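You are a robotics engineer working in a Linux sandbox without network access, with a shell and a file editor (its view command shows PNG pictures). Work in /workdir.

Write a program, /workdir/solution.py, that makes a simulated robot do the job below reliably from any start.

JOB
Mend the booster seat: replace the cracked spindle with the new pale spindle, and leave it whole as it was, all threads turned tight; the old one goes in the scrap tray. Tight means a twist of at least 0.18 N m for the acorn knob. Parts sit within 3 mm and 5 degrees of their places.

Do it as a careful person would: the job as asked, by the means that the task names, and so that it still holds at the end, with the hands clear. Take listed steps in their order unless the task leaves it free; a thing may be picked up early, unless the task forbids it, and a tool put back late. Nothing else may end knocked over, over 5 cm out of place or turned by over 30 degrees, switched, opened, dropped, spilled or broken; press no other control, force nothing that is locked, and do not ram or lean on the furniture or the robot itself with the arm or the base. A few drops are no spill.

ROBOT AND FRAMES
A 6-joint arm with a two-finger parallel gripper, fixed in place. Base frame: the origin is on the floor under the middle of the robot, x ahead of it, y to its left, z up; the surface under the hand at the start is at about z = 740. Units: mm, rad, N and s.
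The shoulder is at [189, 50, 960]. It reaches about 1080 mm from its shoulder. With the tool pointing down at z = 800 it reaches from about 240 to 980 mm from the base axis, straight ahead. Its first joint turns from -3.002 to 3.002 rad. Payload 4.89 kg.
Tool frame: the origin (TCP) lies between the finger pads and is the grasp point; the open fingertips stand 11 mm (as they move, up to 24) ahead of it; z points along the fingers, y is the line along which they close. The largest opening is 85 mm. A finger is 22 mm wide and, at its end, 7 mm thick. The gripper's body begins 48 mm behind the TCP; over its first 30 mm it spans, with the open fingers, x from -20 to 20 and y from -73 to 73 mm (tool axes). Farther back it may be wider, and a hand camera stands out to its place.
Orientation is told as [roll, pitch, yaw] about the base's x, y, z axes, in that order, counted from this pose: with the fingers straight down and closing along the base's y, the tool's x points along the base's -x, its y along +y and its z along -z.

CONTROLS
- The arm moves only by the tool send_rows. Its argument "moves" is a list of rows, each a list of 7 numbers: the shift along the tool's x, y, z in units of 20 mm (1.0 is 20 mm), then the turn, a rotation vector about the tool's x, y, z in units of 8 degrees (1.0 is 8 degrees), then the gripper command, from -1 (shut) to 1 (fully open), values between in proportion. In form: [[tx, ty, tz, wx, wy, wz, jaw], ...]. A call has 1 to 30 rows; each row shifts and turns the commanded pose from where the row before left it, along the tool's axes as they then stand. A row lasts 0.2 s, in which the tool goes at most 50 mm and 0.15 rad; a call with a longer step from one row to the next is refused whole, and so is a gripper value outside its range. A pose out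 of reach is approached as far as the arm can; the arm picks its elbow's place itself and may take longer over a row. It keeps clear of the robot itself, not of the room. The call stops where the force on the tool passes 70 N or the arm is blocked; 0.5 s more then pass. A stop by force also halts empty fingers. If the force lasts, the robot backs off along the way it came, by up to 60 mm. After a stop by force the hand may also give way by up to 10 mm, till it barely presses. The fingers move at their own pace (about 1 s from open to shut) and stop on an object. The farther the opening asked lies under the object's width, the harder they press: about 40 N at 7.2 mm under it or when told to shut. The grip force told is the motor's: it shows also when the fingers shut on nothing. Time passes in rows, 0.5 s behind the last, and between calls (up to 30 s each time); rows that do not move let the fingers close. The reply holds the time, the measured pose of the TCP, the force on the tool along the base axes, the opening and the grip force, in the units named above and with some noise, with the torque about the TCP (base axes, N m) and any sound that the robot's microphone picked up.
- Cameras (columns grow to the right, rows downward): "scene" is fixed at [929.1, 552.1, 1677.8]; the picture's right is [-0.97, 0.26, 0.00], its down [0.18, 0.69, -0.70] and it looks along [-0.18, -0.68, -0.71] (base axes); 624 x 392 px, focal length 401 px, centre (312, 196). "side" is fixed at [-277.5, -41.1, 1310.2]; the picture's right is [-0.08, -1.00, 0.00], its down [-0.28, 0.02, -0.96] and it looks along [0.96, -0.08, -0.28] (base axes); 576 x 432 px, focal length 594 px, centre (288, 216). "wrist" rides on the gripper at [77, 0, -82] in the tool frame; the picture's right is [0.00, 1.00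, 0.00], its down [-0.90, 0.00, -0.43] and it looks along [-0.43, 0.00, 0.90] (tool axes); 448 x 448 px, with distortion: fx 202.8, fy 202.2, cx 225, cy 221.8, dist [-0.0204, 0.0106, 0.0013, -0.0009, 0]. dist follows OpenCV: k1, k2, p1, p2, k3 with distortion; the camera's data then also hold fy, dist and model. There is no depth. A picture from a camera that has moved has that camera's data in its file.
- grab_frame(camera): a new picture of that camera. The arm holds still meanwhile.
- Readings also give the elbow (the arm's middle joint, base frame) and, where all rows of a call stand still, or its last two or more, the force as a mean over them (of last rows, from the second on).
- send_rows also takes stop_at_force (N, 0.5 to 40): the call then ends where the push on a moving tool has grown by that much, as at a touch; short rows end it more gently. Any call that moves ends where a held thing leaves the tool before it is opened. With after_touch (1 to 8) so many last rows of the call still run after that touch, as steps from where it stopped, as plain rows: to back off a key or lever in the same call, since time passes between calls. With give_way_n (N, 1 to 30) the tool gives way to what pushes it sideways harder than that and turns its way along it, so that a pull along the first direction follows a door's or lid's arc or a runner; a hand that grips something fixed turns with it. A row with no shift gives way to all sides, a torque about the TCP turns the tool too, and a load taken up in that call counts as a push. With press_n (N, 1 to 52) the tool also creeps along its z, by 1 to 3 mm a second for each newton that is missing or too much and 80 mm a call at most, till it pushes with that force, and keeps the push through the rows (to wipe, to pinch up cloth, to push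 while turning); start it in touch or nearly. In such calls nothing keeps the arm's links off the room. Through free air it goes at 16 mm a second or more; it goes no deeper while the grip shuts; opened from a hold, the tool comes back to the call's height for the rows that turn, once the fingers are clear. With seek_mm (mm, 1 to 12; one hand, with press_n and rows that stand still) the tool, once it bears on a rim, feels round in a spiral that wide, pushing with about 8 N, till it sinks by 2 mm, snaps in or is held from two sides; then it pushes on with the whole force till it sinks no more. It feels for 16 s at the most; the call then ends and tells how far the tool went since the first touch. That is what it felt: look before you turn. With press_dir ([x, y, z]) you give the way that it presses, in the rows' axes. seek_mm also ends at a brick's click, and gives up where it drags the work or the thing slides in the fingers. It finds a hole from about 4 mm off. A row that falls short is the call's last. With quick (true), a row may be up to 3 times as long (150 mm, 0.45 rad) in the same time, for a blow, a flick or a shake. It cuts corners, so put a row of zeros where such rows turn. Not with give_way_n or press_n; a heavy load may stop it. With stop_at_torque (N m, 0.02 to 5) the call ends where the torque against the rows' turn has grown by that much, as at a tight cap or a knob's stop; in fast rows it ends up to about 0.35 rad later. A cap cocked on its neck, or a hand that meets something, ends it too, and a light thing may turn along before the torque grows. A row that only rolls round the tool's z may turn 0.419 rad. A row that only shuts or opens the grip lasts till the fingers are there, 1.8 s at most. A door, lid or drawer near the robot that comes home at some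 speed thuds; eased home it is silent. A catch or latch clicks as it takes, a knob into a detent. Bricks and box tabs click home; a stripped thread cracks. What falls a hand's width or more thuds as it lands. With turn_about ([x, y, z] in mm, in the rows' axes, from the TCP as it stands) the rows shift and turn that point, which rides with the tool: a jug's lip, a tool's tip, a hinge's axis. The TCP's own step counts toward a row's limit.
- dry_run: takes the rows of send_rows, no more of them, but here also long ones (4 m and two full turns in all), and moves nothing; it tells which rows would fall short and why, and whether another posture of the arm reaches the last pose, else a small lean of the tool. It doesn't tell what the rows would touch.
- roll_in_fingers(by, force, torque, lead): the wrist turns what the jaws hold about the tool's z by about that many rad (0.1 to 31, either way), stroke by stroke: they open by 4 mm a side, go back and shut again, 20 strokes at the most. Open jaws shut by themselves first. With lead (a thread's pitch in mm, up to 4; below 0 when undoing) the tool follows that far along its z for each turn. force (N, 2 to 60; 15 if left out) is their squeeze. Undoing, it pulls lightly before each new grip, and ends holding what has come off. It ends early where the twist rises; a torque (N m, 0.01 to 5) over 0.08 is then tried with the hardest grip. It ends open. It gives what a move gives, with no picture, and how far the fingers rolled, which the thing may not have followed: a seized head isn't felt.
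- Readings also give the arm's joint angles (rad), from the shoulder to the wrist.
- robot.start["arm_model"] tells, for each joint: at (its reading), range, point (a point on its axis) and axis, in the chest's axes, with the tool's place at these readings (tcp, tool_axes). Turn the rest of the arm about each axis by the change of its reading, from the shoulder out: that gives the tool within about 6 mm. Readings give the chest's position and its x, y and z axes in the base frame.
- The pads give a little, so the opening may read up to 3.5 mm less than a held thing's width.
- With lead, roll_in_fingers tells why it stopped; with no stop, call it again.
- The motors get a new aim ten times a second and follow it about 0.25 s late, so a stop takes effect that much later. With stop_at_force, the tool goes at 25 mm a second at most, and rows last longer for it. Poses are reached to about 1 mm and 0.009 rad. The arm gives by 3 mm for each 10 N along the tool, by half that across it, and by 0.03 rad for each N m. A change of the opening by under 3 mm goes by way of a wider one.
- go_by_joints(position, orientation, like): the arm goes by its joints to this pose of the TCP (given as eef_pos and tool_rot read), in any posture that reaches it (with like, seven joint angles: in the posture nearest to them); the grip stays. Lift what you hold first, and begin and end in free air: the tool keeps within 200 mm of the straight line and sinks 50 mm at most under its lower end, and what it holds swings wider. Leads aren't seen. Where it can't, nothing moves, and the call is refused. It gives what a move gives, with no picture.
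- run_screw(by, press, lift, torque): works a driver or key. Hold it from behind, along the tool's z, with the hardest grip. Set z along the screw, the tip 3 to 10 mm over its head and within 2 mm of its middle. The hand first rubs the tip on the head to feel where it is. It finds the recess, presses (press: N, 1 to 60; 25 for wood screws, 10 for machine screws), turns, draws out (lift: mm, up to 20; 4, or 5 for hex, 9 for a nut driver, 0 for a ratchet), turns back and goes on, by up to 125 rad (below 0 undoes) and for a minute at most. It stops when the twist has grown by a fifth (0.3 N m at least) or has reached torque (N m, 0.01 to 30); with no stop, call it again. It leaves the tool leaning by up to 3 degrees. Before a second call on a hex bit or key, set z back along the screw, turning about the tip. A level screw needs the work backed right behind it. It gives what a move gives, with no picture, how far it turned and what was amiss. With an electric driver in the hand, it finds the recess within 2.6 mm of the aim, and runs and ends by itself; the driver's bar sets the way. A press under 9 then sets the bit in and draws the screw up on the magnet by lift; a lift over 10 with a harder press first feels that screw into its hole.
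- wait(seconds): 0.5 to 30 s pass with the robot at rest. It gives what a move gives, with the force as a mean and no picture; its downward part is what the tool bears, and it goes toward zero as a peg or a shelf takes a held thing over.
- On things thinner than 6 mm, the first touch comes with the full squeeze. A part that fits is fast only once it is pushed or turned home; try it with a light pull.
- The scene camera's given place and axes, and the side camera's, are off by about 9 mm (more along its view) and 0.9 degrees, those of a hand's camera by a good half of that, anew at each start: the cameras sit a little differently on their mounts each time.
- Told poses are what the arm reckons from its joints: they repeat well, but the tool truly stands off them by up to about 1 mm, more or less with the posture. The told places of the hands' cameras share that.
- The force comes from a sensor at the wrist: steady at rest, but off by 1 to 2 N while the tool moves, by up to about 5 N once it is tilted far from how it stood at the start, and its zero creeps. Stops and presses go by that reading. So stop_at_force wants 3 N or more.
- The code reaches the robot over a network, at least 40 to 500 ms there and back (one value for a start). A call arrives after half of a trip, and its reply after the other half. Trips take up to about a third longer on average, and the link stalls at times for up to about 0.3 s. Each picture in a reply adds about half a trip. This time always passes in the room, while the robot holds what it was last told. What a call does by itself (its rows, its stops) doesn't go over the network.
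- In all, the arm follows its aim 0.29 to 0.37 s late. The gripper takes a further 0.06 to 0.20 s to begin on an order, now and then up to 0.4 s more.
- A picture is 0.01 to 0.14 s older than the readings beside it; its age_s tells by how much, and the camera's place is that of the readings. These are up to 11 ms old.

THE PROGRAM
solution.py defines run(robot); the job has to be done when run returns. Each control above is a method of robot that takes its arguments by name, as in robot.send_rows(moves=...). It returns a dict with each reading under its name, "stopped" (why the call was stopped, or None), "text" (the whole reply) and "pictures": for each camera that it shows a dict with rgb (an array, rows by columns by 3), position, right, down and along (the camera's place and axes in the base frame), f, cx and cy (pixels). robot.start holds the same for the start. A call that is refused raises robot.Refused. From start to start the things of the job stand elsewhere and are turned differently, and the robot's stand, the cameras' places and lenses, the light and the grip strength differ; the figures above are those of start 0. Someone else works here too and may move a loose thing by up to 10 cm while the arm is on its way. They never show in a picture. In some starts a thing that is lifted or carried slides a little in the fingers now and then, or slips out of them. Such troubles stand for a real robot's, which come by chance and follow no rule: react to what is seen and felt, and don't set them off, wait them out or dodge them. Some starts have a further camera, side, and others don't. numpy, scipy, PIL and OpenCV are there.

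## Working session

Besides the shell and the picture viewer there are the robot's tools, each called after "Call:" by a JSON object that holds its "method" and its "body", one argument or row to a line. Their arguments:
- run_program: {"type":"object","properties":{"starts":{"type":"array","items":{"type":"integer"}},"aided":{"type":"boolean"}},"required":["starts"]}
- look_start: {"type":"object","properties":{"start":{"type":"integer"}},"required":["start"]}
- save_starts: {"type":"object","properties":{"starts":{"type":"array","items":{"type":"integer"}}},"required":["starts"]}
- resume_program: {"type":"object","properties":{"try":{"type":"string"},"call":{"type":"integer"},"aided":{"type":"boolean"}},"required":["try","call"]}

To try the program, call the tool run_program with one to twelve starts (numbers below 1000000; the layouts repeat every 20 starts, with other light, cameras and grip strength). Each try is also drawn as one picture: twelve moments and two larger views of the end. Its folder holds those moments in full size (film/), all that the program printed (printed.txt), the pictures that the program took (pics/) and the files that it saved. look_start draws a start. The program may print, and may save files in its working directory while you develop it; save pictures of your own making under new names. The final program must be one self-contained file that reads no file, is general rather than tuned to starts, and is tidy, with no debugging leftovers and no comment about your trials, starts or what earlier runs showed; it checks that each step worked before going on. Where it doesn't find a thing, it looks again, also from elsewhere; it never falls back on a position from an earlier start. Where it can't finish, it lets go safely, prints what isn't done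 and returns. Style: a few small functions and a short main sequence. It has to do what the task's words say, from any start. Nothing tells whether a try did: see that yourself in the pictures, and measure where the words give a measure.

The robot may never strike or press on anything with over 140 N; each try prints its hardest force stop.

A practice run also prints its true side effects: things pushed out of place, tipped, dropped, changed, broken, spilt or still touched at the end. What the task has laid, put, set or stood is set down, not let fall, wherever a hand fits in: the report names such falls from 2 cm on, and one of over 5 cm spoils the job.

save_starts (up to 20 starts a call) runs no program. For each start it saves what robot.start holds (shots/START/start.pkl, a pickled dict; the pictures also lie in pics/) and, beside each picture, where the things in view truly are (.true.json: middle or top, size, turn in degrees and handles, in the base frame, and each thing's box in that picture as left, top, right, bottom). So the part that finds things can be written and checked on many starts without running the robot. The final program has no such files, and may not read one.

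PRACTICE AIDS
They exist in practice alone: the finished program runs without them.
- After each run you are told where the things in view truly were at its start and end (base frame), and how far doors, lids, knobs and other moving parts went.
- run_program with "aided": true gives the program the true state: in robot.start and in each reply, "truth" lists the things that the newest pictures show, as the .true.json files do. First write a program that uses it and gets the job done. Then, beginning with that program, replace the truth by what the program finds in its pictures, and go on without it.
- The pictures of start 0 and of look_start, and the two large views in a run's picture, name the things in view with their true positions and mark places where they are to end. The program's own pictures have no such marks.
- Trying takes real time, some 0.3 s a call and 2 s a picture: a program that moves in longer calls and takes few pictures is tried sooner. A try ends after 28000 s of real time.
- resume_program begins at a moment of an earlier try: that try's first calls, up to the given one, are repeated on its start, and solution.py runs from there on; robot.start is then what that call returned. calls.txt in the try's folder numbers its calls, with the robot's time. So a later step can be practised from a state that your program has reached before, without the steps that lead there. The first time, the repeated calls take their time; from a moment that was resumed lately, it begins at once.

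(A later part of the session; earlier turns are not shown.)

Call:
{"method": "run_program", "body": {
  "starts": [3,4,5,6,7,12],
  "aided": true
}}

```text
start 3: the program ran to its end; ended at 870 s after 405 calls; force stops 0; side effects: none; picture: runs/021_start3/film.png
truly, at the start (base frame, mm): dark spindle middle [694.0, -251.0, 875.0], turned -135.0 degrees; pale spindle middle [451.0, -464.0, 825.0], turned -120.0 degrees; dark spindle middle [634.0, -310.0, 875.0], turned -135.0 degrees; dark spindle middle [605.0, -340.0, 875.0], turned -135.0 degrees; comb rail middle [649.0, -296.0, 964.0], turned -135.0 degrees; acorn knob middle [723.0, -221.0, 986.0], turned -135.0 degrees; acorn knob middle [575.0, -370.0, 986.0], turned -135.0 degrees; cracked spindle middle [664.0, -281.0, 875.0], turned -135.0 degrees; scrap top [856.0, -64.0, 744.0], turned -133.0 degrees
truly, at the end (base frame, mm): dark spindle middle [695.0, -251.0, 875.0], turned -135.0 degrees; pale spindle middle [665.0, -280.0, 875.0], turned -121.0 degrees; dark spindle middle [636.0, -311.0, 875.0], turned -135.0 degrees; dark spindle middle [606.0, -340.0, 875.0], turned -135.0 degrees; comb rail middle [650.0, -296.0, 964.0], turned -135.0 degrees; acorn knob middle [724.0, -221.0, 986.0], turned 153.0 degrees; acorn knob middle [576.0, -370.0, 986.0], turned 150.0 degrees; cracked spindle middle [864.0, -66.0, 752.0], turned -44.0 degrees; scrap top [856.0, -64.0, 744.0], turned -133.0 degrees; booster seat middle [594.0, -240.0, 860.0], turned -135.0 degrees; scrap tray middle [856.0, -64.0, 752.0], turned -133.0 degrees; spindle stand middle [451.0, -464.0, 752.0], turned -120.0 degrees
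 0.1  0.8 -0.4] tilt 0 [ 0.   1.4 -0. ]
289 549s track seat 0.82 err [0.6 1.  0.3] tilt 0 dyaw 0.0
293 555s lowered left knob 5.46 
295 559s hold 0.44 left knob 0.73 err [-0.3  0.3 -0.7] tilt 0 [ 0.  -1.2 -0. ]
295 559s track seat 0.71 err [0.2 1.  0.3] tilt 0 dyaw 0.1
295 559s mate left knob 0.00  [-1.  -0.6  5. ]
 # 325 roll_in_fingers the twist at the wrist rose to the torque asked for [] 5.829
 # 326 roll_in_fingers the twist at the wrist rose to the torque asked for [] 0.0
332 683s find 0.86 right knob 1.00 err [-0.3  0.4  0.5] tilt 0
332 683s room right knob 0.00  [20. 20. 20. 20. 20. 20. 20. 20.]
337 690s track right knob 0.98 err [-0.  -0.1  0.5] tilt 0
341 696s track right knob 0.79 err [-0.4 -0.1  0.5] tilt 0
345 703s hold 0.98 right knob 0.98 err [-0.3 -0.9  1.1] tilt 0 [ 1.6 -0.9  1.4]
347 706s hold 0.62 right knob 0.62 err [0.9 2.  0.2] tilt 0 [0.  0.1 0. ]
347 706s track seat 0.73 err [-0.9  0.5  0.3] tilt 0 dyaw -0.1
351 712s lowered right knob 12.78 
353 716s hold 0.69 right knob 0.74 err [-0.6  1.3  0.6] tilt 1 [-0.   0.6  0. ]
353 716s track seat 0.70 err [-0.8  0.8  0.3] tilt 0 dyaw -0.1
353 716s mate right knob 0.00  [-2.6  0.6 12.3]
359 727s lowered right knob 12.13 
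361 731s hold 0.72 right knob 0.68 err [-0.6  1.8 -0.1] tilt 1 [ 0.  -0.2  0. ]
361 731s track seat 0.71 err [-0.7  0.4  0.3] tilt 0 dyaw -0.1
361 731s mate right knob 0.00  [-2.7 -0.4 12.6]
367 742s lowered right knob 6.48 
369 746s hold 0.58 right knob 0.65 err [-0.6  1.3  0.4] tilt 0 [-0. -1.  0.]
369 746s track seat 0.69 err [-0.2  1.3  0.3] tilt 0 dyaw -0.1
369 746s mate right knob 0.00  [-0.5  1.3  6.1]
 # 397 roll_in_fingers the twist at the wrist rose to the torque asked for [] 4.869
 # 398 roll_in_fingers the twist at the wrist rose to the torque asked for [] 0.0
405 870s track seat 0.88 err [-0.5  0.8  0.3] tilt 0 dyaw 0.1
405 870s inspect new spindle 0.86 err [ 0.3 -0.5  0.3] tilt 0 [0.  0.  0.  1.3 0.  0. ]
405 870s inspect rail 0.84 err [-0.6  0.6  0.1] tilt 0 dyaw 0.1 [ 0.   0.   0.3  0.   0.  -0. ]
405 870s inspect right knob 0.62 err [-0.3  0.8 -1.9] tilt 0 [-0.   0.  -2.2  0.   0.   0. ]
405 870s inspect left knob 0.76 err [-0.3  1.1  1.1] tilt 0 [ 0.   0.   0.8  0.   0.  -0. ]
405 870s inspect spindle 0.89 err [0.1 0.1 0.3] tilt 0 [-0.   0.   0.   0.3  0.  -0. ]
405 870s inspect spindle 0.99 err [-0.1 -0.5  0.3] tilt 0 [-0.   0.   0.   0.3  0.  -0. ]
405 870s inspect spindle 1.00 err [0.2 0.5 0.3] tilt 0 [-0.   0.   0.   0.2  0.  -0. ]
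calls 405 real 945

start 4: the program ran to its end; ended at 754 s after 371 calls; force stops 0; side effects: none; picture: runs/021_start4/film.png
truly, at the start (base frame, mm): dark spindle middle [729.0, -145.0, 875.0], turned -135.0 degrees; pale spindle middle [503.0, -442.0, 825.0], turned -137.0 degrees; dark spindle middle [670.0, -204.0, 875.0], turned -135.0 degrees; dark spindle middle [640.0, -234.0, 875.0], turned -135.0 degrees; comb rail middle [684.0, -190.0, 964.0], turned -135.0 degrees; acorn knob middle [759.0, -115.0, 986.0], turned -135.0 degrees; acorn knob middle [610.0, -264.0, 986.0], turned -135.0 degrees; cracked spindle middle [699.0, -175.0, 875.0], turned -135.0 degrees; scrap top [891.0, 42.0, 744.0], turned -133.0 degrees
truly, at the end (base frame, mm): dark spindle middle [727.0, -146.0, 875.0], turned -134.0 degrees; pale spindle middle [698.0, -176.0, 875.0], turned -141.0 degrees; dark spindle middle [668.0, -206.0, 875.0], turned -135.0 degrees; dark spindle middle [638.0, -235.0, 875.0], turned -135.0 degrees; comb rail middle [683.0, -190.0, 964.0], turned -135.0 degrees; acorn knob middle [757.0, -116.0, 986.0], turned -13.0 degrees; acorn knob middle [609.0, -265.0, 986.0], turned 148.0 degrees; cracked spindle middle [890.0, 46.0, 752.0], turned -42.0 degrees; scrap top [891.0, 43.0, 744.0], turned -133.0 degrees; booster seat middle [627.0, -135.0, 860.0], turned -135.0 degrees; scrap tray middle [891.0, 43.0, 752.0], turned -133.0 degrees
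rack seat 0.72 err [-0.1  0.9  1.1] tilt 0 dyaw 0.5
254 445s mate left knob 0.00  [-0.8 -0.4 11.9]
260 454s lowered left knob 12.41 
262 458s hold 0.72 left knob 0.83 err [-1.   0.2  1.1] tilt 0 [ 0.  -0.1 -0. ]
262 458s track seat 0.72 err [-0.3  0.5  1.1] tilt 0 dyaw 0.1
262 458s mate left knob 0.00  [-1.5 -1.1  6. ]
 # 290 roll_in_fingers the twist at the wrist rose to the torque asked for [] 8.046
 # 291 roll_in_fingers the twist at the wrist rose to the torque asked for [] 0.0
297 582s find 0.90 right knob 1.00 err [0.3 0.2 0.5] tilt 0
297 582s room right knob 0.00  [ 20.  20.  20.  20.  20.  20.  20. -99.]
302 588s track right knob 0.96 err [0.  0.3 0.5] tilt 0
306 593s track right knob 0.82 err [0.1 0.4 0.5] tilt 0
310 599s hold 0.96 right knob 0.96 err [-0.9 -1.7  2.7] tilt 0 [ 1.5 -2.   1.8]
312 602s hold 0.71 right knob 0.65 err [0.1 2.4 1.7] tilt 0 [0.  0.3 0. ]
312 602s track seat 0.77 err [-0.5 -0.3  1.1] tilt 0 dyaw 0.4
316 607s lowered right knob 13.25 
318 611s hold 0.76 right knob 0.71 err [-1.1  2.2  1.5] tilt 2 [-0.  -0.2  0. ]
318 611s track seat 0.66 err [-0.8 -0.2  1.1] tilt 0 dyaw 0.2
318 611s mate right knob 0.00  [-2.3  0.5 13.4]
324 621s lowered right knob 13.49 
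326 625s hold 0.68 right knob 0.69 err [-1.4  2.   1.7] tilt 1 [ 0. -0.  0.]
326 625s track seat 0.63 err [-1.  -0.   1.1] tilt 0 dyaw 0.2
326 625s mate right knob 0.00  [-3.3 -1.8 13.5]
332 634s lowered right knob 7.24 
334 638s hold 0.67 right knob 0.62 err [-1.4  2.5  2.1] tilt 0 [ 0.  -0.8  0. ]
334 638s track seat 0.68 err [ 0.5 -0.2  1.1] tilt 0 dyaw -0.2
334 638s mate right knob 0.00  [-1.2  0.9  7. ]
 # 363 roll_in_fingers the twist at the wrist rose to the torque asked for [] 4.904
 # 364 roll_in_fingers the twist at the wrist rose to the torque asked for [] 0.0
371 754s track seat 0.90 err [0.2 0.1 1.1] tilt 0 dyaw 0.4
371 754s inspect new spindle 0.88 err [-0.3 -0.8  1.1] tilt 0 [ 0.   0.   0.   0.4 -0.   0. ]
371 754s inspect rail 0.86 err [0.3 0.6 0.8] tilt 0 dyaw 0.4 [0.  0.  0.2 0.  0.  0. ]
371 754s inspect right knob 0.87 err [-0.1  0.7  1.7] tilt 0 [-0.   0.   0.5  0.   0.   0. ]
371 754s inspect left knob 0.71 err [-0.1 -0.2  0.7] tilt 0 [ 0.   0.  -0.4  0.   0.  -0. ]
371 754s inspect spindle 0.94 err [-0.7 -0.1  1.1] tilt 0 [ 0.   0.   0.   0.2 -0.2  0. ]
371 754s inspect spindle 1.00 err [-0.5  0.   1.1] tilt 0 [ 0.   0.   0.   0.   0.1 -0. ]
371 754s inspect spindle 1.00 err [-0.2  1.   1.1] tilt 0 [ 0.  -0.   0.   0.1  0.1  0. ]
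calls 371 real 831

start 5: the program ran to its end; ended at 819 s after 410 calls; force stops 0; side effects: none; picture: runs/021_start5/film.png
truly, at the start (base frame, mm): dark spindle middle [800.0, -216.0, 875.0], turned -135.0 degrees; pale spindle middle [583.0, -485.0, 825.0], turned -127.0 degrees; dark spindle middle [740.0, -275.0, 875.0], turned -135.0 degrees; dark spindle middle [711.0, -305.0, 875.0], turned -135.0 degrees; comb rail middle [755.0, -260.0, 964.0], turned -135.0 degrees; acorn knob middle [829.0, -186.0, 986.0], turned -135.0 degrees; acorn knob middle [681.0, -334.0, 986.0], turned -135.0 degrees; cracked spindle middle [770.0, -245.0, 875.0], turned -135.0 degrees; scrap top [962.0, -28.0, 744.0], turned -133.0 degrees
truly, at the end (base frame, mm): dark spindle middle [799.0, -215.0, 875.0], turned -135.0 degrees; pale spindle middle [770.0, -245.0, 875.0], turned -116.0 degrees; dark spindle middle [740.0, -274.0, 875.0], turned -135.0 degrees; dark spindle middle [710.0, -304.0, 875.0], turned -135.0 degrees; comb rail middle [755.0, -259.0, 964.0], turned -135.0 degrees; acorn knob middle [829.0, -185.0, 986.0], turned 50.0 degrees; acorn knob middle [681.0, -334.0, 986.0], turned -35.0 degrees; cracked spindle middle [966.0, -35.0, 752.0], turned 144.0 degrees; scrap top [961.0, -27.0, 744.0], turned -133.0 degrees; booster seat middle [699.0, -204.0, 860.0], turned -135.0 degrees; scrap tray middle [961.0, -27.0, 752.0], turned -133.0 degrees
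02s track seat 0.76 err [0.6 0.  0.7] tilt 0 dyaw 0.1
322 607s lowered right knob 14.53 
324 611s hold 0.76 right knob 0.82 err [-0.6  2.7  2.5] tilt 2 [-0.  -0.2  0. ]
324 611s track seat 0.72 err [1.4 0.  0.7] tilt 0 dyaw 0.2
324 611s mate right knob 0.00  [-1.9 -0.2 14.9]
330 620s lowered right knob 14.82 
332 624s hold 0.82 right knob 0.79 err [-0.7  2.8  2.4] tilt 2 [ 0.  0. -0.]
332 624s track seat 0.73 err [ 1.  -0.2  0.7] tilt 0 dyaw 0.2
332 624s mate right knob 0.00  [-2.8 -0.9 14.7]
338 633s lowered right knob 14.70 
340 637s hold 0.82 right knob 0.84 err [-0.8  2.2  2.2] tilt 2 [ 0.  0. -0.]
340 637s track seat 0.70 err [ 0.6 -0.1  0.7] tilt 0 dyaw 0.1
340 637s mate right knob 0.00  [-2.2  0.7 14.6]
346 647s lowered right knob 14.57 
348 651s hold 0.78 right knob 0.81 err [-1.   2.3  2.6] tilt 2 [ 0.  -0.4  0. ]
348 651s track seat 0.70 err [0.8 0.  0.7] tilt 0 dyaw 0.1
348 651s mate right knob 0.00  [-1.6  0.  15. ]
354 660s lowered right knob 14.94 
356 664s hold 0.81 right knob 0.82 err [-0.5  2.8  2.4] tilt 2 [-0.   0.3  0. ]
356 664s track seat 0.70 err [ 1.  -0.1  0.7] tilt 0 dyaw 0.1
356 664s mate right knob 0.00  [-3.3 -0.1 14.8]
362 673s lowered right knob 14.75 
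364 677s hold 0.77 right knob 0.81 err [-0.7  2.2  2.3] tilt 2 [ 0.   0.1 -0. ]
364 677s track seat 0.74 err [ 1.  -0.   0.7] tilt 0 dyaw 0.1
364 677s mate right knob 0.00  [-2.9 -2.8 14.7]
370 687s lowered right knob 14.56 
372 690s hold 0.77 right knob 0.72 err [-0.9  2.4  2.3] tilt 0 [-0.  -0.1 -0. ]
372 690s track seat 0.69 err [-0.9 -0.3  0.7] tilt 0 dyaw 0.1
372 690s mate right knob 0.00  [-1.6  3.   7.7]
 # 402 roll_in_fingers the twist at the wrist rose to the torque asked for [] 8.063
 # 403 roll_in_fingers the twist at the wrist rose to the torque asked for [] 0.0
410 819s track seat 0.93 err [ 0.2 -0.1  0.7] tilt 0 dyaw 0.1
410 819s inspect new spindle 0.94 err [ 0.4 -0.2  0.7] tilt 0 [ 0.  -0.   0.  -0.2  0.1  0. ]
410 819s inspect rail 0.91 err [ 0.8  0.4 -0.2] tilt 0 dyaw 0.1 [ 0.   0.  -0.3  0.   0.  -0. ]
410 819s inspect right knob 0.92 err [ 0.4 -0.1  0.3] tilt 0 [ 0.   0.  -0.3  0.   0.  -0. ]
410 819s inspect left knob 0.89 err [0.4 0.2 0.6] tilt 0 [ 0.   0.  -0.1  0.   0.   0. ]
410 819s inspect spindle 1.00 err [-0.2  1.   0.6] tilt 0 [ 0.  -0.   0.  -0.6 -0.2 -0. ]
410 819s inspect spindle 1.00 err [0.7 1.3 0.6] tilt 0 [ 0.  -0.   0.  -0.6  0.1 -0. ]
410 819s inspect spindle 1.00 err [0.5 1.5 0.6] tilt 0 [ 0.  -0.   0.  -0.8  0.3 -0. ]
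calls 410 real 953

start 6: the program ran to its end; ended at 841 s after 407 calls; force stops 0; side effects: none; picture: runs/021_start6/film.png
truly, at the start (base frame, mm): dark spindle middle [623.0, -180.0, 875.0], turned -135.0 degrees; pale spindle middle [457.0, -397.0, 825.0], turned -162.0 degrees; dark spindle middle [564.0, -240.0, 875.0], turned -135.0 degrees; dark spindle middle [534.0, -269.0, 875.0], turned -135.0 degrees; comb rail middle [578.0, -225.0, 964.0], turned -135.0 degrees; acorn knob middle [653.0, -150.0, 986.0], turned -135.0 degrees; acorn knob middle [504.0, -299.0, 986.0], turned -135.0 degrees; cracked spindle middle [593.0, -210.0, 875.0], turned -135.0 degrees; scrap top [785.0, 7.0, 744.0], turned -133.0 degrees
truly, at the end (base frame, mm): dark spindle middle [624.0, -180.0, 875.0], turned -135.0 degrees; pale spindle middle [595.0, -210.0, 875.0], turned -160.0 degrees; dark spindle middle [565.0, -239.0, 875.0], turned -135.0 degrees; dark spindle middle [536.0, -269.0, 875.0], turned -135.0 degrees; comb rail middle [580.0, -224.0, 964.0], turned -135.0 degrees; acorn knob middle [654.0, -150.0, 986.0], turned 61.0 degrees; acorn knob middle [506.0, -299.0, 986.0], turned 151.0 degrees; cracked spindle middle [792.0, 5.0, 752.0], turned -44.0 degrees; scrap top [785.0, 7.0, 744.0], turned -133.0 degrees; booster seat middle [524.0, -169.0, 860.0], turned -135.0 degrees; scrap tray middle [785.0, 7.0, 752.0], turned -133.0 degrees; spindle stand middle [457.0, -397.0, 752.0], turned -162.0 degrees; leaflet middle [908.0, -234.0, 873.0], turned -137.0 degrees
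seat 0.84 err [-0.9 -0.2  0.6] tilt 0 dyaw 0.2
320 636s lowered right knob 13.97 
322 640s hold 0.87 right knob 0.80 err [-0.8  2.3  1.5] tilt 2 [-0.   0.1  0. ]
322 640s track seat 0.88 err [-0.7  0.1  0.6] tilt 0 dyaw 0.2
322 640s mate right knob 0.00  [-3.2 -0.4 13.9]
328 650s lowered right knob 13.85 
330 654s hold 0.79 right knob 0.78 err [-1.6  2.4  1.8] tilt 1 [-0.  -0.6 -0. ]
330 654s track seat 0.87 err [-0.8 -0.1  0.6] tilt 0 dyaw 0.2
330 654s mate right knob 0.00  [-4.1 -0.4 14.2]
336 664s lowered right knob 14.46 
338 668s hold 0.84 right knob 0.78 err [-0.9  2.4  1.8] tilt 1 [-0.   0.3 -0. ]
338 668s track seat 0.85 err [-0.6 -0.1  0.6] tilt 0 dyaw 0.2
338 668s mate right knob 0.00  [-2.   1.  14.2]
344 678s lowered right knob 14.09 
346 682s hold 0.83 right knob 0.82 err [-1.5  2.4  1.8] tilt 2 [-0.  0. -0.]
346 682s track seat 0.86 err [-0.7 -0.1  0.6] tilt 0 dyaw 0.2
346 682s mate right knob 0.00  [-1.9 -1.2 14.2]
352 692s lowered right knob 14.07 
354 696s hold 0.82 right knob 0.76 err [-1.6  2.6  1.6] tilt 1 [0. 0. 0.]
354 696s track seat 0.86 err [-1.  -0.1  0.6] tilt 0 dyaw 0.2
354 696s mate right knob 0.00  [-4.   1.3 14. ]
360 706s lowered right knob 13.85 
362 710s hold 0.86 right knob 0.80 err [-1.4  2.4  2.1] tilt 1 [-0.  -0.8  0. ]
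362 710s track seat 0.85 err [-0.7 -0.4  0.6] tilt 0 dyaw 0.2
362 710s mate right knob 0.00  [-4.5 -2.5 14.5]
368 721s lowered right knob 8.62 
370 725s hold 0.71 right knob 0.76 err [-1.3  2.5  2.3] tilt 0 [ 0.  -0.7 -0. ]
370 725s track seat 0.82 err [-0.4 -0.4  0.6] tilt 0 dyaw 0.2
370 725s mate right knob 0.00  [-0.9  2.7  7.7]
 # 399 roll_in_fingers the twist at the wrist rose to the torque asked for [] 4.939
 # 400 roll_in_fingers the twist at the wrist rose to the torque asked for [] 0.017
407 840s track seat 0.92 err [-0.7 -0.1  0.6] tilt 0 dyaw 0.2
407 840s inspect new spindle 0.84 err [-0.8 -0.9  0.6] tilt 0 [-0.   0.   0.   0.4 -0.   0. ]
407 840s inspect rail 0.93 err [-0.3  0.4  0.2] tilt 0 dyaw 0.2 [-0.   0.   0.1  0.   0.  -0. ]
407 840s inspect right knob 0.94 err [-0.7  0.1  0.8] tilt 0 [ 0.   0.   0.2  0.   0.  -0. ]
407 840s inspect left knob 0.79 err [-0.7 -0.1  0.9] tilt 0 [ 0.   0.   0.3  0.   0.  -0. ]
407 840s inspect spindle 0.85 err [-1.  -0.3  0.6] tilt 0 [ 0.   0.   0.   0.3  0.1 -0. ]
407 840s inspect spindle 1.00 err [-0.5  0.4  0.6] tilt 0 [0.  0.  0.  0.1 0.1 0. ]
407 840s inspect spindle 1.00 err [-0.2  0.   0.6] tilt 0 [ 0.   0.   0.  -0.1  0.1 -0. ]
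calls 407 real 936

start 7: the program ran to its end; ended at 136 s after 80 calls; force stops 0; side effects: none; picture: runs/021_start7/film.png
truly, at the start (base frame, mm): dark spindle middle [729.0, -286.0, 875.0], turned -135.0 degrees; pale spindle middle [660.0, -505.0, 825.0], turned -155.0 degrees; dark spindle middle [670.0, -346.0, 875.0], turned -135.0 degrees; dark spindle middle [640.0, -375.0, 875.0], turned -135.0 degrees; comb rail middle [685.0, -331.0, 964.0], turned -135.0 degrees; acorn knob middle [759.0, -257.0, 986.0], turned -135.0 degrees; acorn knob middle [610.0, -405.0, 986.0], turned -135.0 degrees; cracked spindle middle [699.0, -316.0, 875.0], turned -135.0 degrees; scrap top [891.0, -99.0, 744.0], turned -133.0 degrees; booster seat middle [629.0, -275.0, 860.0], turned -135.0 degrees
truly, at the end (base frame, mm): dark spindle middle [729.0, -286.0, 875.0], turned -135.0 degrees; pale spindle middle [660.0, -505.0, 825.0], turned -155.0 degrees; dark spindle middle [670.0, -346.0, 875.0], turned -135.0 degrees; dark spindle middle [640.0, -375.0, 875.0], turned -135.0 degrees; comb rail middle [685.0, -331.0, 964.0], turned -135.0 degrees; acorn knob middle [759.0, -257.0, 986.0], turned -135.0 degrees; acorn knob middle [610.0, -405.0, 986.0], turned -135.0 degrees; cracked spindle middle [699.0, -316.0, 875.0], turned -135.0 degrees; scrap top [891.0, -99.0, 744.0], turned -133.0 degrees
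4 4s first seat 0.97 err [-1.2  7.8  0.5] tilt 0 dyaw 0.2
12 18s survey seat 0.90 err [ 0.2 -0.8 -0.7] tilt 0 dyaw -0.1
16 26s find 0.76 tray 0.69 err [-2.4 -1.6  0. ] tilt None dyaw -0.2
16 26s find 0.15 new spindle 0.81 err [-0.4 -3.   0.5] tilt 0
survey: the new spindle was not found
20 31s first seat 0.96 err [-2.5  7.   0.5] tilt 0 dyaw 0.2
28 46s survey seat 0.90 err [ 0.2 -0.9 -0.4] tilt 0 dyaw -0.0
32 54s find 0.75 tray 0.68 err [-2.6 -2.1  0. ] tilt None dyaw 0.0
32 54s find 0.17 new spindle 0.77 err [-0.9 -2.4  0.5] tilt 0
survey: the new spindle was not found
36 59s first seat 0.96 err [-2.   7.3  0.5] tilt 0 dyaw 0.2
44 73s survey seat 0.90 err [ 0.1 -0.7 -0.6] tilt 0 dyaw -0.1
48 81s find 0.75 tray 0.73 err [-2.3 -1.3  0. ] tilt None dyaw -0.5
48 81s find 0.17 new spindle 0.76 err [-0.4 -2.4  0.5] tilt 0
survey: the new spindle was not found
52 86s first seat 0.96 err [-2.5  7.2  0.5] tilt 0 dyaw 0.2
60 101s survey seat 0.91 err [ 0.3 -0.9 -0.4] tilt 0 dyaw -0.0
64 109s find 0.74 tray 0.67 err [-2.3 -1.8  0. ] tilt None dyaw -0.1
64 109s find 0.17 new spindle 0.82 err [-0.4 -3.6  0.5] tilt 0
survey: the new spindle was not found
68 114s first seat 0.96 err [-1.   7.   0.5] tilt 0 dyaw 0.2
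76 129s survey seat 0.91 err [ 0.4 -1.  -0.5] tilt 0 dyaw 0.1
80 136s find 0.75 tray 0.71 err [-2.6 -2.6  0. ] tilt None dyaw -0.3
80 136s find 0.18 new spindle 0.77 err [-1.1 -3.4  0.5] tilt 0
survey: the new spindle was not found
gave up
calls 80 real 119

start 12: the program ran to its end; ended at 826 s after 382 calls; force stops 0; side effects: none; picture: runs/021_start12/film.png
truly, at the start (base frame, mm): dark spindle middle [870.0, -215.0, 875.0], turned -135.0 degrees; pale spindle middle [629.0, -387.0, 825.0], turned -105.0 degrees; dark spindle middle [811.0, -275.0, 875.0], turned -135.0 degrees; dark spindle middle [781.0, -305.0, 875.0], turned -135.0 degrees; comb rail middle [826.0, -260.0, 964.0], turned -135.0 degrees; acorn knob middle [900.0, -186.0, 986.0], turned -135.0 degrees; acorn knob middle [752.0, -334.0, 986.0], turned -135.0 degrees; cracked spindle middle [841.0, -245.0, 875.0], turned -135.0 degrees; scrap top [1032.0, -28.0, 744.0], turned -133.0 degrees
truly, at the end (base frame, mm): dark spindle middle [868.0, -216.0, 875.0], turned -135.0 degrees; pale spindle middle [838.0, -246.0, 875.0], turned -105.0 degrees; dark spindle middle [809.0, -275.0, 875.0], turned -135.0 degrees; dark spindle middle [779.0, -305.0, 875.0], turned -135.0 degrees; comb rail middle [823.0, -260.0, 964.0], turned -135.0 degrees; acorn knob middle [898.0, -186.0, 986.0], turned -151.0 degrees; acorn knob middle [749.0, -335.0, 986.0], turned -48.0 degrees; cracked spindle middle [1029.0, -28.0, 752.0], turned 135.0 degrees; scrap top [1032.0, -28.0, 744.0], turned -133.0 degrees; booster seat middle [768.0, -205.0, 860.0], turned -135.0 degrees; scrap tray middle [1032.0, -28.0, 752.0], turned -133.0 degrees; spindle stand middle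 [629.0, -387.0, 752.0], turned -105.0 degrees
k seat 0.70 err [ 0.7 -0.3 -0.4] tilt 0 dyaw 0.1
265 478s mate left knob 0.00  [-1.9 -2.7 14.7]
271 488s lowered left knob 14.74 
273 492s hold 0.68 left knob 0.69 err [-2.1  2.5  1.9] tilt 0 [-0.  -0.2 -0. ]
273 492s track seat 0.62 err [ 0.6  0.  -0.4] tilt 0 dyaw 0.4
273 492s mate left knob 0.00  [-2.5  1.4  8.3]
 # 301 roll_in_fingers the twist at the wrist rose to the torque asked for [] 9.268
 # 302 roll_in_fingers the twist at the wrist rose to the torque asked for [] 0.0
308 628s find 0.88 right knob 1.00 err [ 1.  -0.7  0.5] tilt 0
308 628s room right knob 0.00  [ 20.  20.  20.  20.  20.  20.  20. -99.]
313 635s track right knob 1.00 err [ 1.  -1.1  0.5] tilt 0
317 640s track right knob 0.74 err [ 1.  -1.3  0.5] tilt 0
321 647s hold 0.92 right knob 0.92 err [ 0.6 -3.   1.2] tilt 0 [ 1.7 -1.6  1.6]
323 649s hold 0.67 right knob 0.75 err [1.3 2.4 1.7] tilt 1 [ 0.  -0.3 -0. ]
323 649s track seat 0.75 err [ 1.1 -0.7 -0.4] tilt 0 dyaw 0.1
327 655s lowered right knob 14.62 
329 658s hold 0.83 right knob 0.76 err [-1.1  1.9  0.9] tilt 2 [ 0.   0.3 -0. ]
329 658s track seat 0.68 err [ 0.6 -0.4 -0.4] tilt 0 dyaw -0.1
329 658s mate right knob 0.00  [-2.8 -0.4 14.3]
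335 669s lowered right knob 14.29 
337 673s hold 0.79 right knob 0.79 err [-1.2  1.6  0.8] tilt 2 [-0.  0. -0.]
337 673s track seat 0.66 err [ 0.1 -0.2 -0.4] tilt 0 dyaw -0.0
337 673s mate right knob 0.00  [-2.9 -2.2 14.2]
343 683s lowered right knob 14.08 
345 687s hold 0.81 right knob 0.69 err [-1.2  2.   1.2] tilt 0 [-0.   0.1  0. ]
345 687s track seat 0.76 err [ 0.8 -0.3 -0.4] tilt 0 dyaw -0.4
345 687s mate right knob 0.00  [-1.4  1.3  7.6]
 # 374 roll_in_fingers the twist at the wrist rose to the torque asked for [] 8.919
 # 375 roll_in_fingers the twist at the wrist rose to the torque asked for [] 0.0
382 826s track seat 0.92 err [ 1.2 -1.4 -0.4] tilt 0 dyaw 0.1
382 826s inspect new spindle 0.88 err [ 0.5 -2.  -0.4] tilt 0 [ 0.   0.   0.   0.8 -0.1  0. ]
382 826s inspect rail 0.85 err [ 1.1 -0.2 -0.9] tilt 0 dyaw 0.1 [ 0. -0.  0.  0.  0.  0.]
382 826s inspect right knob 0.95 err [ 0.7 -0.7 -0. ] tilt 0 [-0.   0.   0.4  0.   0.  -0. ]
382 826s inspect left knob 0.90 err [ 1.4 -1.1 -0.3] tilt 0 [-0.  -0.   0.1  0.   0.   0. ]
382 826s inspect spindle 0.93 err [ 1.  -1.  -0.4] tilt 0 [ 0. -0.  0. -0. -0.  0.]
382 826s inspect spindle 1.00 err [ 1.6 -0.9 -0.4] tilt 0 [ 0. -0.  0.  0.  0. -0.]
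382 826s inspect spindle 1.00 err [ 1.1 -0.9 -0.4] tilt 0 [0.  0.  0.  0.1 0.  0. ]
calls 382 real 889
```

```bash
cd /workdir/runs; for n in 3 4 5 6 12; do echo == $n; grep -v -E "^ #.*roll_in|inspect|room|track seat 0\.[789]|mate .* knob|lowered .*knob 1[1-4]" 021_start$n/printed.txt | awk '!($3=="hold" && $5 ~ /left|right/ && $2+0>440)' | cut -c1-120 | sed -n 5,200p; done
```

```text
== 3
65 144s hold 0.98 right knob 0.98 err [ 0.3 -1.4  1.9] tilt 1 [ 0.9 -1.2  0.9]
69 150s lowered right knob 1.05 
122 268s hold 0.98 left knob 0.86 err [ 0.  -0.5  0.4] tilt 1 [ 0. -0. -0.]
126 274s lowered left knob 0.23 
142 303s hold 0.96 rail 0.96 err [0.6 0.2 0.4] tilt 0 dyaw 0.0 [-0.1 -0.1 -0.7]
146 309s lowered rail 0.29 
165 341s hold 0.75 cracked spindle 0.74 err [-0.6  0.6 -0.1] tilt 60 [ 0.  -0.2  0. ]
165 341s find 0.57 tray 0.52 err [-2.9  0.4  0. ] tilt None dyaw -0.5
168 348s hold 0.78 cracked spindle 0.76 err [-0.4 -0.2 -1.1] tilt 80 [-0.   0.4 -0. ]
168 348s track tray 0.97 err [-2.7 -0.   0. ] tilt None dyaw 0.0
171 352s hold 0.72 cracked spindle 0.72 err [-0.8 -0.1  0.5] tilt 86 [-2.5  1.4  7.5]
171 352s track tray 0.47 err [-2.2  0.4  0. ] tilt None dyaw 0.4
scrap: the tray is not where it was
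174 358s hold 0.74 cracked spindle 0.69 err [0.4 0.4 1.3] tilt 66 [-0. -1. -0.]
174 358s find 0.56 tray 0.44 err [-2.7  0.2  0. ] tilt None dyaw -0.4
176 361s hold 0.70 cracked spindle 0.65 err [-0.1  0.8  1.2] tilt 65 [0.  0.1 0. ]
176 361s find 0.79 tray 0.43 err [-1.4  0.   0. ] tilt None dyaw -0.3
178 364s hold 0.75 cracked spindle 0.69 err [-0.1  0.5  1.4] tilt 66 [-0.  -0.6  0. ]
178 364s find 0.79 tray 0.46 err [-2.7  0.2  0. ] tilt None dyaw -0.4
180 367s hold 0.80 cracked spindle 0.73 err [-0.2  0.9  1.1] tilt 66 [0.  0.5 0. ]
180 367s find 0.80 tray 0.53 err [-2.6  0.2  0. ] tilt None dyaw -0.4
183 373s hold 0.80 cracked spindle 0.75 err [-0.1  0.2  0.7] tilt 86 [ 0.   0.7 -0. ]
183 373s track tray 0.96 err [-2.6  0.1  0. ] tilt None dyaw 0.0
186 377s hold 0.75 cracked spindle 0.75 err [-0.4 -0.8  0.4] tilt 86 [0. 0. 0.]
186 377s track tray 0.45 err [0.4 0.8 0. ] tilt None dyaw 0.3
scrap: the tray is not where it was
189 383s hold 0.71 cracked spindle 0.69 err [-0.2  0.6  1.7] tilt 66 [ 0.  -0.4  0. ]
189 383s find 0.56 tray 0.43 err [-2.7  0.3  0. ] tilt None dyaw -0.5
191 386s hold 0.73 cracked spindle 0.71 err [0.  1.  2.1] tilt 66 [-0.  -0.5 -0. ]
191 386s find 0.80 tray 0.45 err [-1.2  0.2  0. ] tilt None dyaw -0.3
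193 389s hold 0.77 cracked spindle 0.70 err [ 0.1 -0.   1.7] tilt 66 [ 0.  -0.3  0. ]
193 389s find 0.79 tray 0.46 err [-2.8  0.2  0. ] tilt None dyaw -0.3
195 392s hold 0.76 cracked spindle 0.69 err [-0.   0.2  2.1] tilt 66 [0.  0.2 0. ]
195 392s find 0.80 tray 0.53 err [-2.6  0.3  0. ] tilt None dyaw -0.3
198 398s hold 0.80 cracked spindle 0.75 err [-0.3  0.4  0.2] tilt 86 [ 0.   0.9 -0. ]
198 398s track tray 0.97 err [-2.5  0.1  0. ] tilt None dyaw 0.0
201 402s hold 0.76 cracked spindle 0.71 err [-0.3  0.1  0.5] tilt 86 [-0.   0.2  0. ]
201 402s track tray 0.47 err [-2.4  0.2  0. ] tilt None dyaw 0.4
scrap: the tray is not where it was
204 409s hold 0.72 cracked spindle 0.72 err [-0.2  1.   1. ] tilt 66 [-0.  -0.6  0. ]
204 409s find 0.57 tray 0.43 err [-2.8  0.   0. ] tilt None dyaw -0.4
206 411s hold 0.70 cracked spindle 0.67 err [-0.5  0.7  1.5] tilt 66 [-0.  -0.2 -0. ]
206 411s find 0.80 tray 0.46 err [-1.7  0.2  0. ] tilt None dyaw -0.4
208 414s hold 0.73 cracked spindle 0.68 err [-0.6  0.   1.5] tilt 66 [-0.  -0.2 -0. ]
208 414s find 0.80 tray 0.48 err [-2.9  0.3  0. ] tilt None dyaw -0.4
210 417s hold 0.72 cracked spindle 0.71 err [-0.4  0.9  1.7] tilt 66 [0.  0.2 0. ]
210 417s find 0.80 tray 0.54 err [-2.8  0.3  0. ] tilt None dyaw -0.4
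213 423s hold 0.81 cracked spindle 0.77 err [-0.2  0.4  0.4] tilt 86 [ 0.   0.7 -0. ]
213 423s track tray 0.96 err [-2.6  0.2  0. ] tilt None dyaw 0.0
216 427s hold 0.73 cracked spindle 0.73 err [-0.5  0.   0.4] tilt 86 [-0.  -0.1  0. ]
216 427s track tray 0.50 err [0.2 0.5 0. ] tilt None dyaw 0.3
222 439s find 0.45 new spindle 0.90 err [-0.3 -3.6  0.5] tilt 0
230 453s track new spindle 0.79 err [0.3 0.3 0.5] tilt 0
234 459s track new spindle 0.84 err [-0.  -2.   0.5] tilt 0
241 472s hold 0.87 new spindle 0.88 err [-0.   0.9 -2.3] tilt 0 [ 0.   2.5 -0. ]
245 478s lowered new spindle -2.49 
246 478s hold 0.83 new spindle 0.79 err [ 0.4  1.1 -2.9] tilt 0 [-0.  -0.3  0. ]
246 478s mate new spindle 0.00  [-0.2  0.9 -2.2]
253 490s find 0.85 rail 0.86 err [-0.5  0.9  0. ] tilt 0 dyaw 0.1
256 494s track rail 0.92 err [-0.8  0.2  0. ] tilt 0 dyaw 0.1
260 500s track rail 0.91 err [-0.2  0.2  0. ] tilt 0 dyaw 0.1
264 508s hold 0.82 rail 0.75 err [-0.8  0.3 -0.1] tilt 0 dyaw -0.1 [ 0.  -0.2 -0. ]
264 508s track seat 0.64 err [0.6 0.6 0.3] tilt 0 dyaw 0.1
269 518s lowered rail 0.31 
270 518s hold 0.89 rail 0.86 err [-0.1 -0.5  0. ] tilt 0 dyaw 0.0 [-0.   0.1 -0. ]
270 518s mate rail 0.00  [ 0.2 -0.1  0.2]
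276 528s find 0.86 left knob 1.00 err [-0.4  1.2  0.5] tilt 0
279 532s track left knob 1.00 err [-0.4  0.6  0.5] tilt 0
283 537s track left knob 0.78 err [-0.5  0.5  0.5] tilt 0
293 555s lowered left knob 5.46 
332 683s find 0.86 right knob 1.00 err [-0.3  0.4  0.5] tilt 0
337 690s track right knob 0.98 err [-0.  -0.1  0.5] tilt 0
341 696s track right knob 0.79 err [-0.4 -0.1  0.5] tilt 0
367 742s lowered right knob 6.48 
369 746s track seat 0.69 err [-0.2  1.3  0.3] tilt 0 dyaw -0.1
calls 405 real 945
== 4
65 130s hold 0.94 right knob 0.94 err [-0.2 -0.5  1.6] tilt 0 [ 0.7 -1.2  1.6]
69 135s lowered right knob 2.31 
122 244s hold 0.98 left knob 0.98 err [-0.6 -1.3  2. ] tilt 1 [ 1.5 -1.6  1.4]
126 249s lowered left knob 1.98 
142 276s hold 0.96 rail 0.95 err [0.4 0.7 0.5] tilt 1 dyaw 0.5 [-0.   0.3  0. ]
146 281s lowered rail 0.07 
165 312s hold 0.75 cracked spindle 0.71 err [-0.6 -0.7  2.2] tilt 60 [ 0.  -1.7  0. ]
165 312s find 0.58 tray 0.51 err [-3.3 -0.6  0. ] tilt None dyaw 0.0
168 317s hold 0.74 cracked spindle 0.72 err [-1.  -0.6  0.5] tilt 80 [0.  2.2 0. ]
168 317s track tray 0.95 err [-2.6 -0.1  0. ] tilt None dyaw 0.3
171 321s hold 0.81 cracked spindle 0.81 err [-0.7 -1.   1.7] tilt 85 [-2.1  0.7  6.5]
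171 321s track tray 0.90 err [-2.1 -0.   0. ] tilt None dyaw 0.2
177 332s find 0.21 new spindle 0.87 err [0.4 0.4 0.5] tilt 0
179 335s find 0.23 new spindle 0.89 err [ 0.2 -1.2  0.5] tilt 0
181 337s find 0.30 new spindle 0.76 err [-0.2 -0.3  0.5] tilt 0
187 347s track new spindle 0.76 err [0.1 0.3 0.5] tilt 0
191 353s track new spindle 0.65 err [ 0.3 -0.3  0.5] tilt 0
198 364s hold 0.80 new spindle 0.84 err [-0.8 -0.6  0.2] tilt 0 [-0.   0.1  0. ]
202 370s lowered new spindle -0.69 
203 370s hold 0.77 new spindle 0.71 err [-0.8  0.4 -0.1] tilt 1 [ 0.  -0.4  0. ]
203 370s mate new spindle 0.00  [-0.3  1.  -0.3]
210 380s find 0.89 rail 0.88 err [1.3 0.7 0. ] tilt 0 dyaw 0.7
213 386s track rail 0.95 err [1.2 0.7 0. ] tilt 0 dyaw 0.7
217 390s track rail 0.99 err [1.2 1.1 0. ] tilt 0 dyaw 0.7
221 398s hold 0.83 rail 0.84 err [0.  0.3 0.2] tilt 0 dyaw 0.6 [-0.   0.4  0. ]
221 398s track seat 0.65 err [0.  0.6 1.1] tilt 0 dyaw 0.3
226 406s lowered rail -0.68 
227 406s hold 0.89 rail 0.89 err [-0.2  0.5  0.3] tilt 0 dyaw 0.5 [-0.  -0.3 -0. ]
227 406s mate rail 0.00  [ 0.3  0.1 -0.3]
233 415s find 0.89 left knob 1.00 err [0.5 0.4 0.5] tilt 0
238 421s track left knob 1.00 err [-0.   0.4  0.5] tilt 0
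242 426s track left knob 0.83 err [-0.   0.2  0.5] tilt 0
246 433s hold 0.94 left knob 0.94 err [-0.6 -1.8  3.1] tilt 0 [ 1.9 -2.6  2.1]
248 436s hold 0.90 left knob 0.90 err [-1.   0.7  0.7] tilt 1 [-1.6  2.1 -1.4]
297 582s find 0.90 right knob 1.00 err [0.3 0.2 0.5] tilt 0
302 588s track right knob 0.96 err [0.  0.3 0.5] tilt 0
306 593s track right knob 0.82 err [0.1 0.4 0.5] tilt 0
318 611s track seat 0.66 err [-0.8 -0.2  1.1] tilt 0 dyaw 0.2
326 625s track seat 0.63 err [-1.  -0.   1.1] tilt 0 dyaw 0.2
332 634s lowered right knob 7.24 
334 638s track seat 0.68 err [ 0.5 -0.2  1.1] tilt 0 dyaw -0.2
calls 371 real 831
== 5
64 129s hold 0.93 right knob 0.93 err [ 0.5 -2.6  2.1] tilt 0 [ 3.1 -1.3  0.6]
68 134s lowered right knob 2.23 
121 239s hold 1.00 left knob 1.00 err [ 0.3 -2.9  1.8] tilt 0 [ 3.6 -2.6  0.7]
125 244s lowered left knob 1.89 
142 271s hold 0.96 rail 0.93 err [ 0.7 -0.   0.9] tilt 1 dyaw -0.2 [-0.  -0.1  0. ]
146 276s lowered rail 3.18 
158 295s track seat 0.65 err [0.5 0.1 0.7] tilt 0 dyaw 0.5
165 306s hold 0.76 cracked spindle 0.69 err [ 0.2 -0.5  2.1] tilt 59 [ 0.  -2.2 -0. ]
165 306s find 0.59 tray 0.55 err [-1.8  0.6  0. ] tilt None dyaw -0.0
168 313s hold 0.72 cracked spindle 0.66 err [0.3 0.4 1.5] tilt 79 [ 0.   1.1 -0. ]
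168 313s track tray 0.91 err [1.4 0.7 0. ] tilt None dyaw 0.1
171 316s hold 0.67 cracked spindle 0.55 err [ 0.7  0.9 -0.3] tilt 84 [-0.  -0.2 -0. ]
171 316s track tray 0.57 err [-1.2  0.9  0. ] tilt None dyaw 0.7
177 326s find 0.57 new spindle 0.93 err [ 0.5 -0.9  0.5] tilt 0
183 336s track new spindle 0.83 err [ 0.1 -0.3  0.5] tilt 0
187 342s track new spindle 0.70 err [ 0.5 -1.8  0.5] tilt 0
194 353s hold 0.91 new spindle 0.94 err [ 0.5 -0.8 -0.1] tilt 0 [ 0.   0.7 -0. ]
198 358s lowered new spindle -0.95 
199 358s hold 0.85 new spindle 0.82 err [ 0.6  0.3 -0.7] tilt 0 [-0.  -0.6  0. ]
199 358s mate new spindle 0.00  [ 0.7  0.6 -0.4]
206 368s find 0.87 rail 0.94 err [ 0.9 -0.5  0. ] tilt 0 dyaw 0.4
209 374s track rail 0.98 err [ 1.  -0.5  0. ] tilt 0 dyaw 0.4
213 378s track rail 0.91 err [ 1.  -0.1  0. ] tilt 0 dyaw 0.3
217 386s hold 0.90 rail 0.89 err [0.2 0.3 0.7] tilt 0 dyaw 0.0 [-0.   3.9 -0. ]
222 394s lowered rail 0.30 
223 394s hold 0.91 rail 0.84 err [0.8 0.7 0.2] tilt 0 dyaw 0.1 [ 0.   0.2 -0. ]
223 394s mate rail 0.00  [0.2 0.4 0.1]
229 403s find 0.88 left knob 1.00 err [0.3 0.2 0.5] tilt 0
234 409s track left knob 1.00 err [0.3 0.3 0.5] tilt 0
238 414s track left knob 0.77 err [0.3 0.1 0.5] tilt 0
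242 421s hold 0.92 left knob 0.92 err [ 0.8 -2.1  2.9] tilt 1 [ 1.7 -4.   2.5]
244 423s hold 0.85 left knob 0.85 err [0.7 1.6 2.3] tilt 1 [-1.5  0.  -1.6]
250 432s hold 0.81 left knob 0.71 err [-0.6  1.3  1.1] tilt 1 [ 0.   0.7 -0. ]
264 455s lowered left knob 10.80 
303 583s find 0.88 right knob 1.00 err [ 0.3 -0.2  0.5] tilt 0
308 589s track right knob 1.00 err [ 0.2 -0.1  0.5] tilt 0
312 593s track right knob 0.79 err [ 0.6 -0.   0.5] tilt 0
372 690s track seat 0.69 err [-0.9 -0.3  0.7] tilt 0 dyaw 0.1
calls 410 real 953
== 6
66 135s hold 1.00 right knob 1.00 err [-0.3 -3.   2.5] tilt 0 [ 2.  -2.6  1.3]
70 140s lowered right knob 2.47 
121 253s hold 1.00 left knob 1.00 err [-0.  -2.5  2.7] tilt 0 [ 2.  -1.6  0.9]
125 258s lowered left knob 2.24 
141 285s hold 0.96 rail 0.94 err [-0.8 -0.4 -0.4] tilt 0 dyaw -0.3 [0. 0. 0.]
145 291s lowered rail 0.19 
164 322s hold 0.81 cracked spindle 0.77 err [-0.1  0.3  0.9] tilt 60 [ 0.   0.3 -0. ]
164 322s find 0.53 tray 0.58 err [-2.   0.2  0. ] tilt None dyaw -0.2
167 327s hold 0.80 cracked spindle 0.80 err [-2.7 -0.1  0.1] tilt 80 [-3.8  1.6  3.5]
167 327s track tray 0.56 err [-3.3  0.3  0. ] tilt None dyaw -0.0
170 332s hold 0.81 cracked spindle 0.81 err [-2.6 -0.4  1.6] tilt 87 [-3.1  0.4  8.6]
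170 332s track tray 0.65 err [-1.7 -1.   0. ] tilt None dyaw -0.1
176 343s find 0.57 new spindle 0.90 err [-1.9 -2.7  0.5] tilt 0
184 356s track new spindle 0.84 err [-1.6 -0.5  0.5] tilt 0
188 362s track new spindle 0.75 err [-1.3 -1.1  0.5] tilt 0
195 373s hold 0.83 new spindle 0.82 err [-0.7 -1.2 -0.6] tilt 1 [-0.   0.3  0. ]
199 379s lowered new spindle -0.17 
200 379s hold 0.73 new spindle 0.80 err [-0.8  0.3 -0.1] tilt 1 [ 0.  -0.4  0. ]
200 379s mate new spindle 0.00  [-0.1  0.6  0.3]
207 390s find 0.87 rail 0.96 err [-0.9  0.2  0. ] tilt 0 dyaw -0.3
210 396s track rail 0.94 err [-0.5  0.2  0. ] tilt 0 dyaw -0.4
214 400s track rail 0.94 err [-0.8 -0.1  0. ] tilt 0 dyaw -0.4
218 408s hold 0.93 rail 0.89 err [-0.9  0.1  1. ] tilt 1 dyaw 0.2 [ 0.  -0.9  0. ]
218 408s track seat 0.69 err [-1.  -0.5  0.6] tilt 0 dyaw 0.0
223 416s lowered rail 0.34 
224 416s hold 0.92 rail 0.89 err [-0.5  0.5  0.2] tilt 0 dyaw 0.2 [ 0.   0.2 -0. ]
224 416s mate rail 0.00  [-0.2  0.7  0.1]
230 426s find 0.88 left knob 1.00 err [0.4 0.1 0.5] tilt 0
233 430s track left knob 1.00 err [0.2 0.4 0.5] tilt 0
237 435s track left knob 0.74 err [-0.1  0.1  0.5] tilt 0
301 610s find 0.88 right knob 1.00 err [-0.5  0.6  0.5] tilt 0
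306 616s track right knob 1.00 err [-0.2  0.6  0.5] tilt 0
310 621s track right knob 0.72 err [-0.6  0.9  0.5] tilt 0
368 721s lowered right knob 8.62 
calls 407 real 936
== 12
65 134s hold 0.96 right knob 0.96 err [ 0.3 -3.5  1.1] tilt 1 [ 2.7 -1.4  1. ]
69 140s lowered right knob 0.86 
122 255s hold 0.96 left knob 0.96 err [ 0.3 -3.3  1. ] tilt 0 [ 2.2 -1.7  0.9]
126 260s lowered left knob 1.47 
142 287s hold 0.94 rail 0.86 err [ 1.3 -1.2 -0.2] tilt 0 dyaw -0.3 [-0.  -0.7  0. ]
146 293s lowered rail -0.26 
165 324s hold 0.78 cracked spindle 0.75 err [ 0.5 -0.9  0.2] tilt 60 [ 0.  -0.4  0. ]
165 324s find 0.56 tray 0.59 err [-1.3  0.5  0. ] tilt None dyaw -0.1
168 330s hold 0.72 cracked spindle 0.75 err [-0.3 -0.1 -0.1] tilt 80 [-0.   0.6 -0. ]
168 330s track tray 0.79 err [1.4 0.5 0. ] tilt None dyaw -0.2
171 334s hold 0.72 cracked spindle 0.72 err [-2.5 -0.8 -1.3] tilt 85 [2.  0.3 1.4]
171 334s track tray 0.58 err [1.7 1.2 0. ] tilt None dyaw -0.4
177 345s find 0.33 new spindle 0.91 err [ 1.  -4.   0.5] tilt 0
185 358s track new spindle 0.80 err [ 1.  -1.1  0.5] tilt 0
189 363s track new spindle 0.80 err [ 1.1 -1.9  0.5] tilt 0
196 375s hold 0.83 new spindle 0.79 err [ 0.8 -1.5 -1.3] tilt 1 [ 0.   1.1 -0. ]
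200 381s lowered new spindle -0.29 
201 381s hold 0.89 new spindle 0.90 err [ 0.2 -0.7 -2.4] tilt 1 [ 0.   0.7 -0. ]
201 381s mate new spindle 0.00  [-0.2  1.1 -0.9]
208 391s find 0.88 rail 0.87 err [ 0.3 -1.   0. ] tilt 0 dyaw -0.1
211 395s track rail 0.96 err [ 0.6 -1.   0. ] tilt 0 dyaw -0.1
215 400s track rail 0.93 err [ 0.3 -0.9  0. ] tilt 0 dyaw -0.1
219 407s hold 0.85 rail 0.81 err [ 1.7 -0.3 -0.7] tilt 0 dyaw 0.2 [-0.   0.8  0. ]
224 416s lowered rail 0.21 
225 416s hold 0.92 rail 0.83 err [ 1.4 -0.7 -1.1] tilt 0 dyaw 0.2 [-0.   0.4 -0. ]
225 416s mate rail 0.00  [ 0.2  0.2 -0.2]
231 426s find 0.89 left knob 1.00 err [ 0.7 -0.9  0.5] tilt 0
234 429s track left knob 0.25 err [55.5 34.5  0.5] tilt 0
screw_on: the left knob is not where it was
237 432s find 0.88 left knob 1.00 err [ 0.5 -1.3  0.5] tilt 0
241 439s track left knob 1.00 err [ 1.  -0.9  0.5] tilt 0
245 444s track left knob 0.76 err [ 1.3 -1.1  0.5] tilt 0
257 463s track seat 0.68 err [ 0.9 -0.3 -0.4] tilt 0 dyaw 0.2
273 492s track seat 0.62 err [ 0.6  0.  -0.4] tilt 0 dyaw 0.4
308 628s find 0.88 right knob 1.00 err [ 1.  -0.7  0.5] tilt 0
313 635s track right knob 1.00 err [ 1.  -1.1  0.5] tilt 0
317 640s track right knob 0.74 err [ 1.  -1.3  0.5] tilt 0
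329 658s track seat 0.68 err [ 0.6 -0.4 -0.4] tilt 0 dyaw -0.1
337 673s track seat 0.66 err [ 0.1 -0.2 -0.4] tilt 0 dyaw -0.0
calls 382 real 889
```

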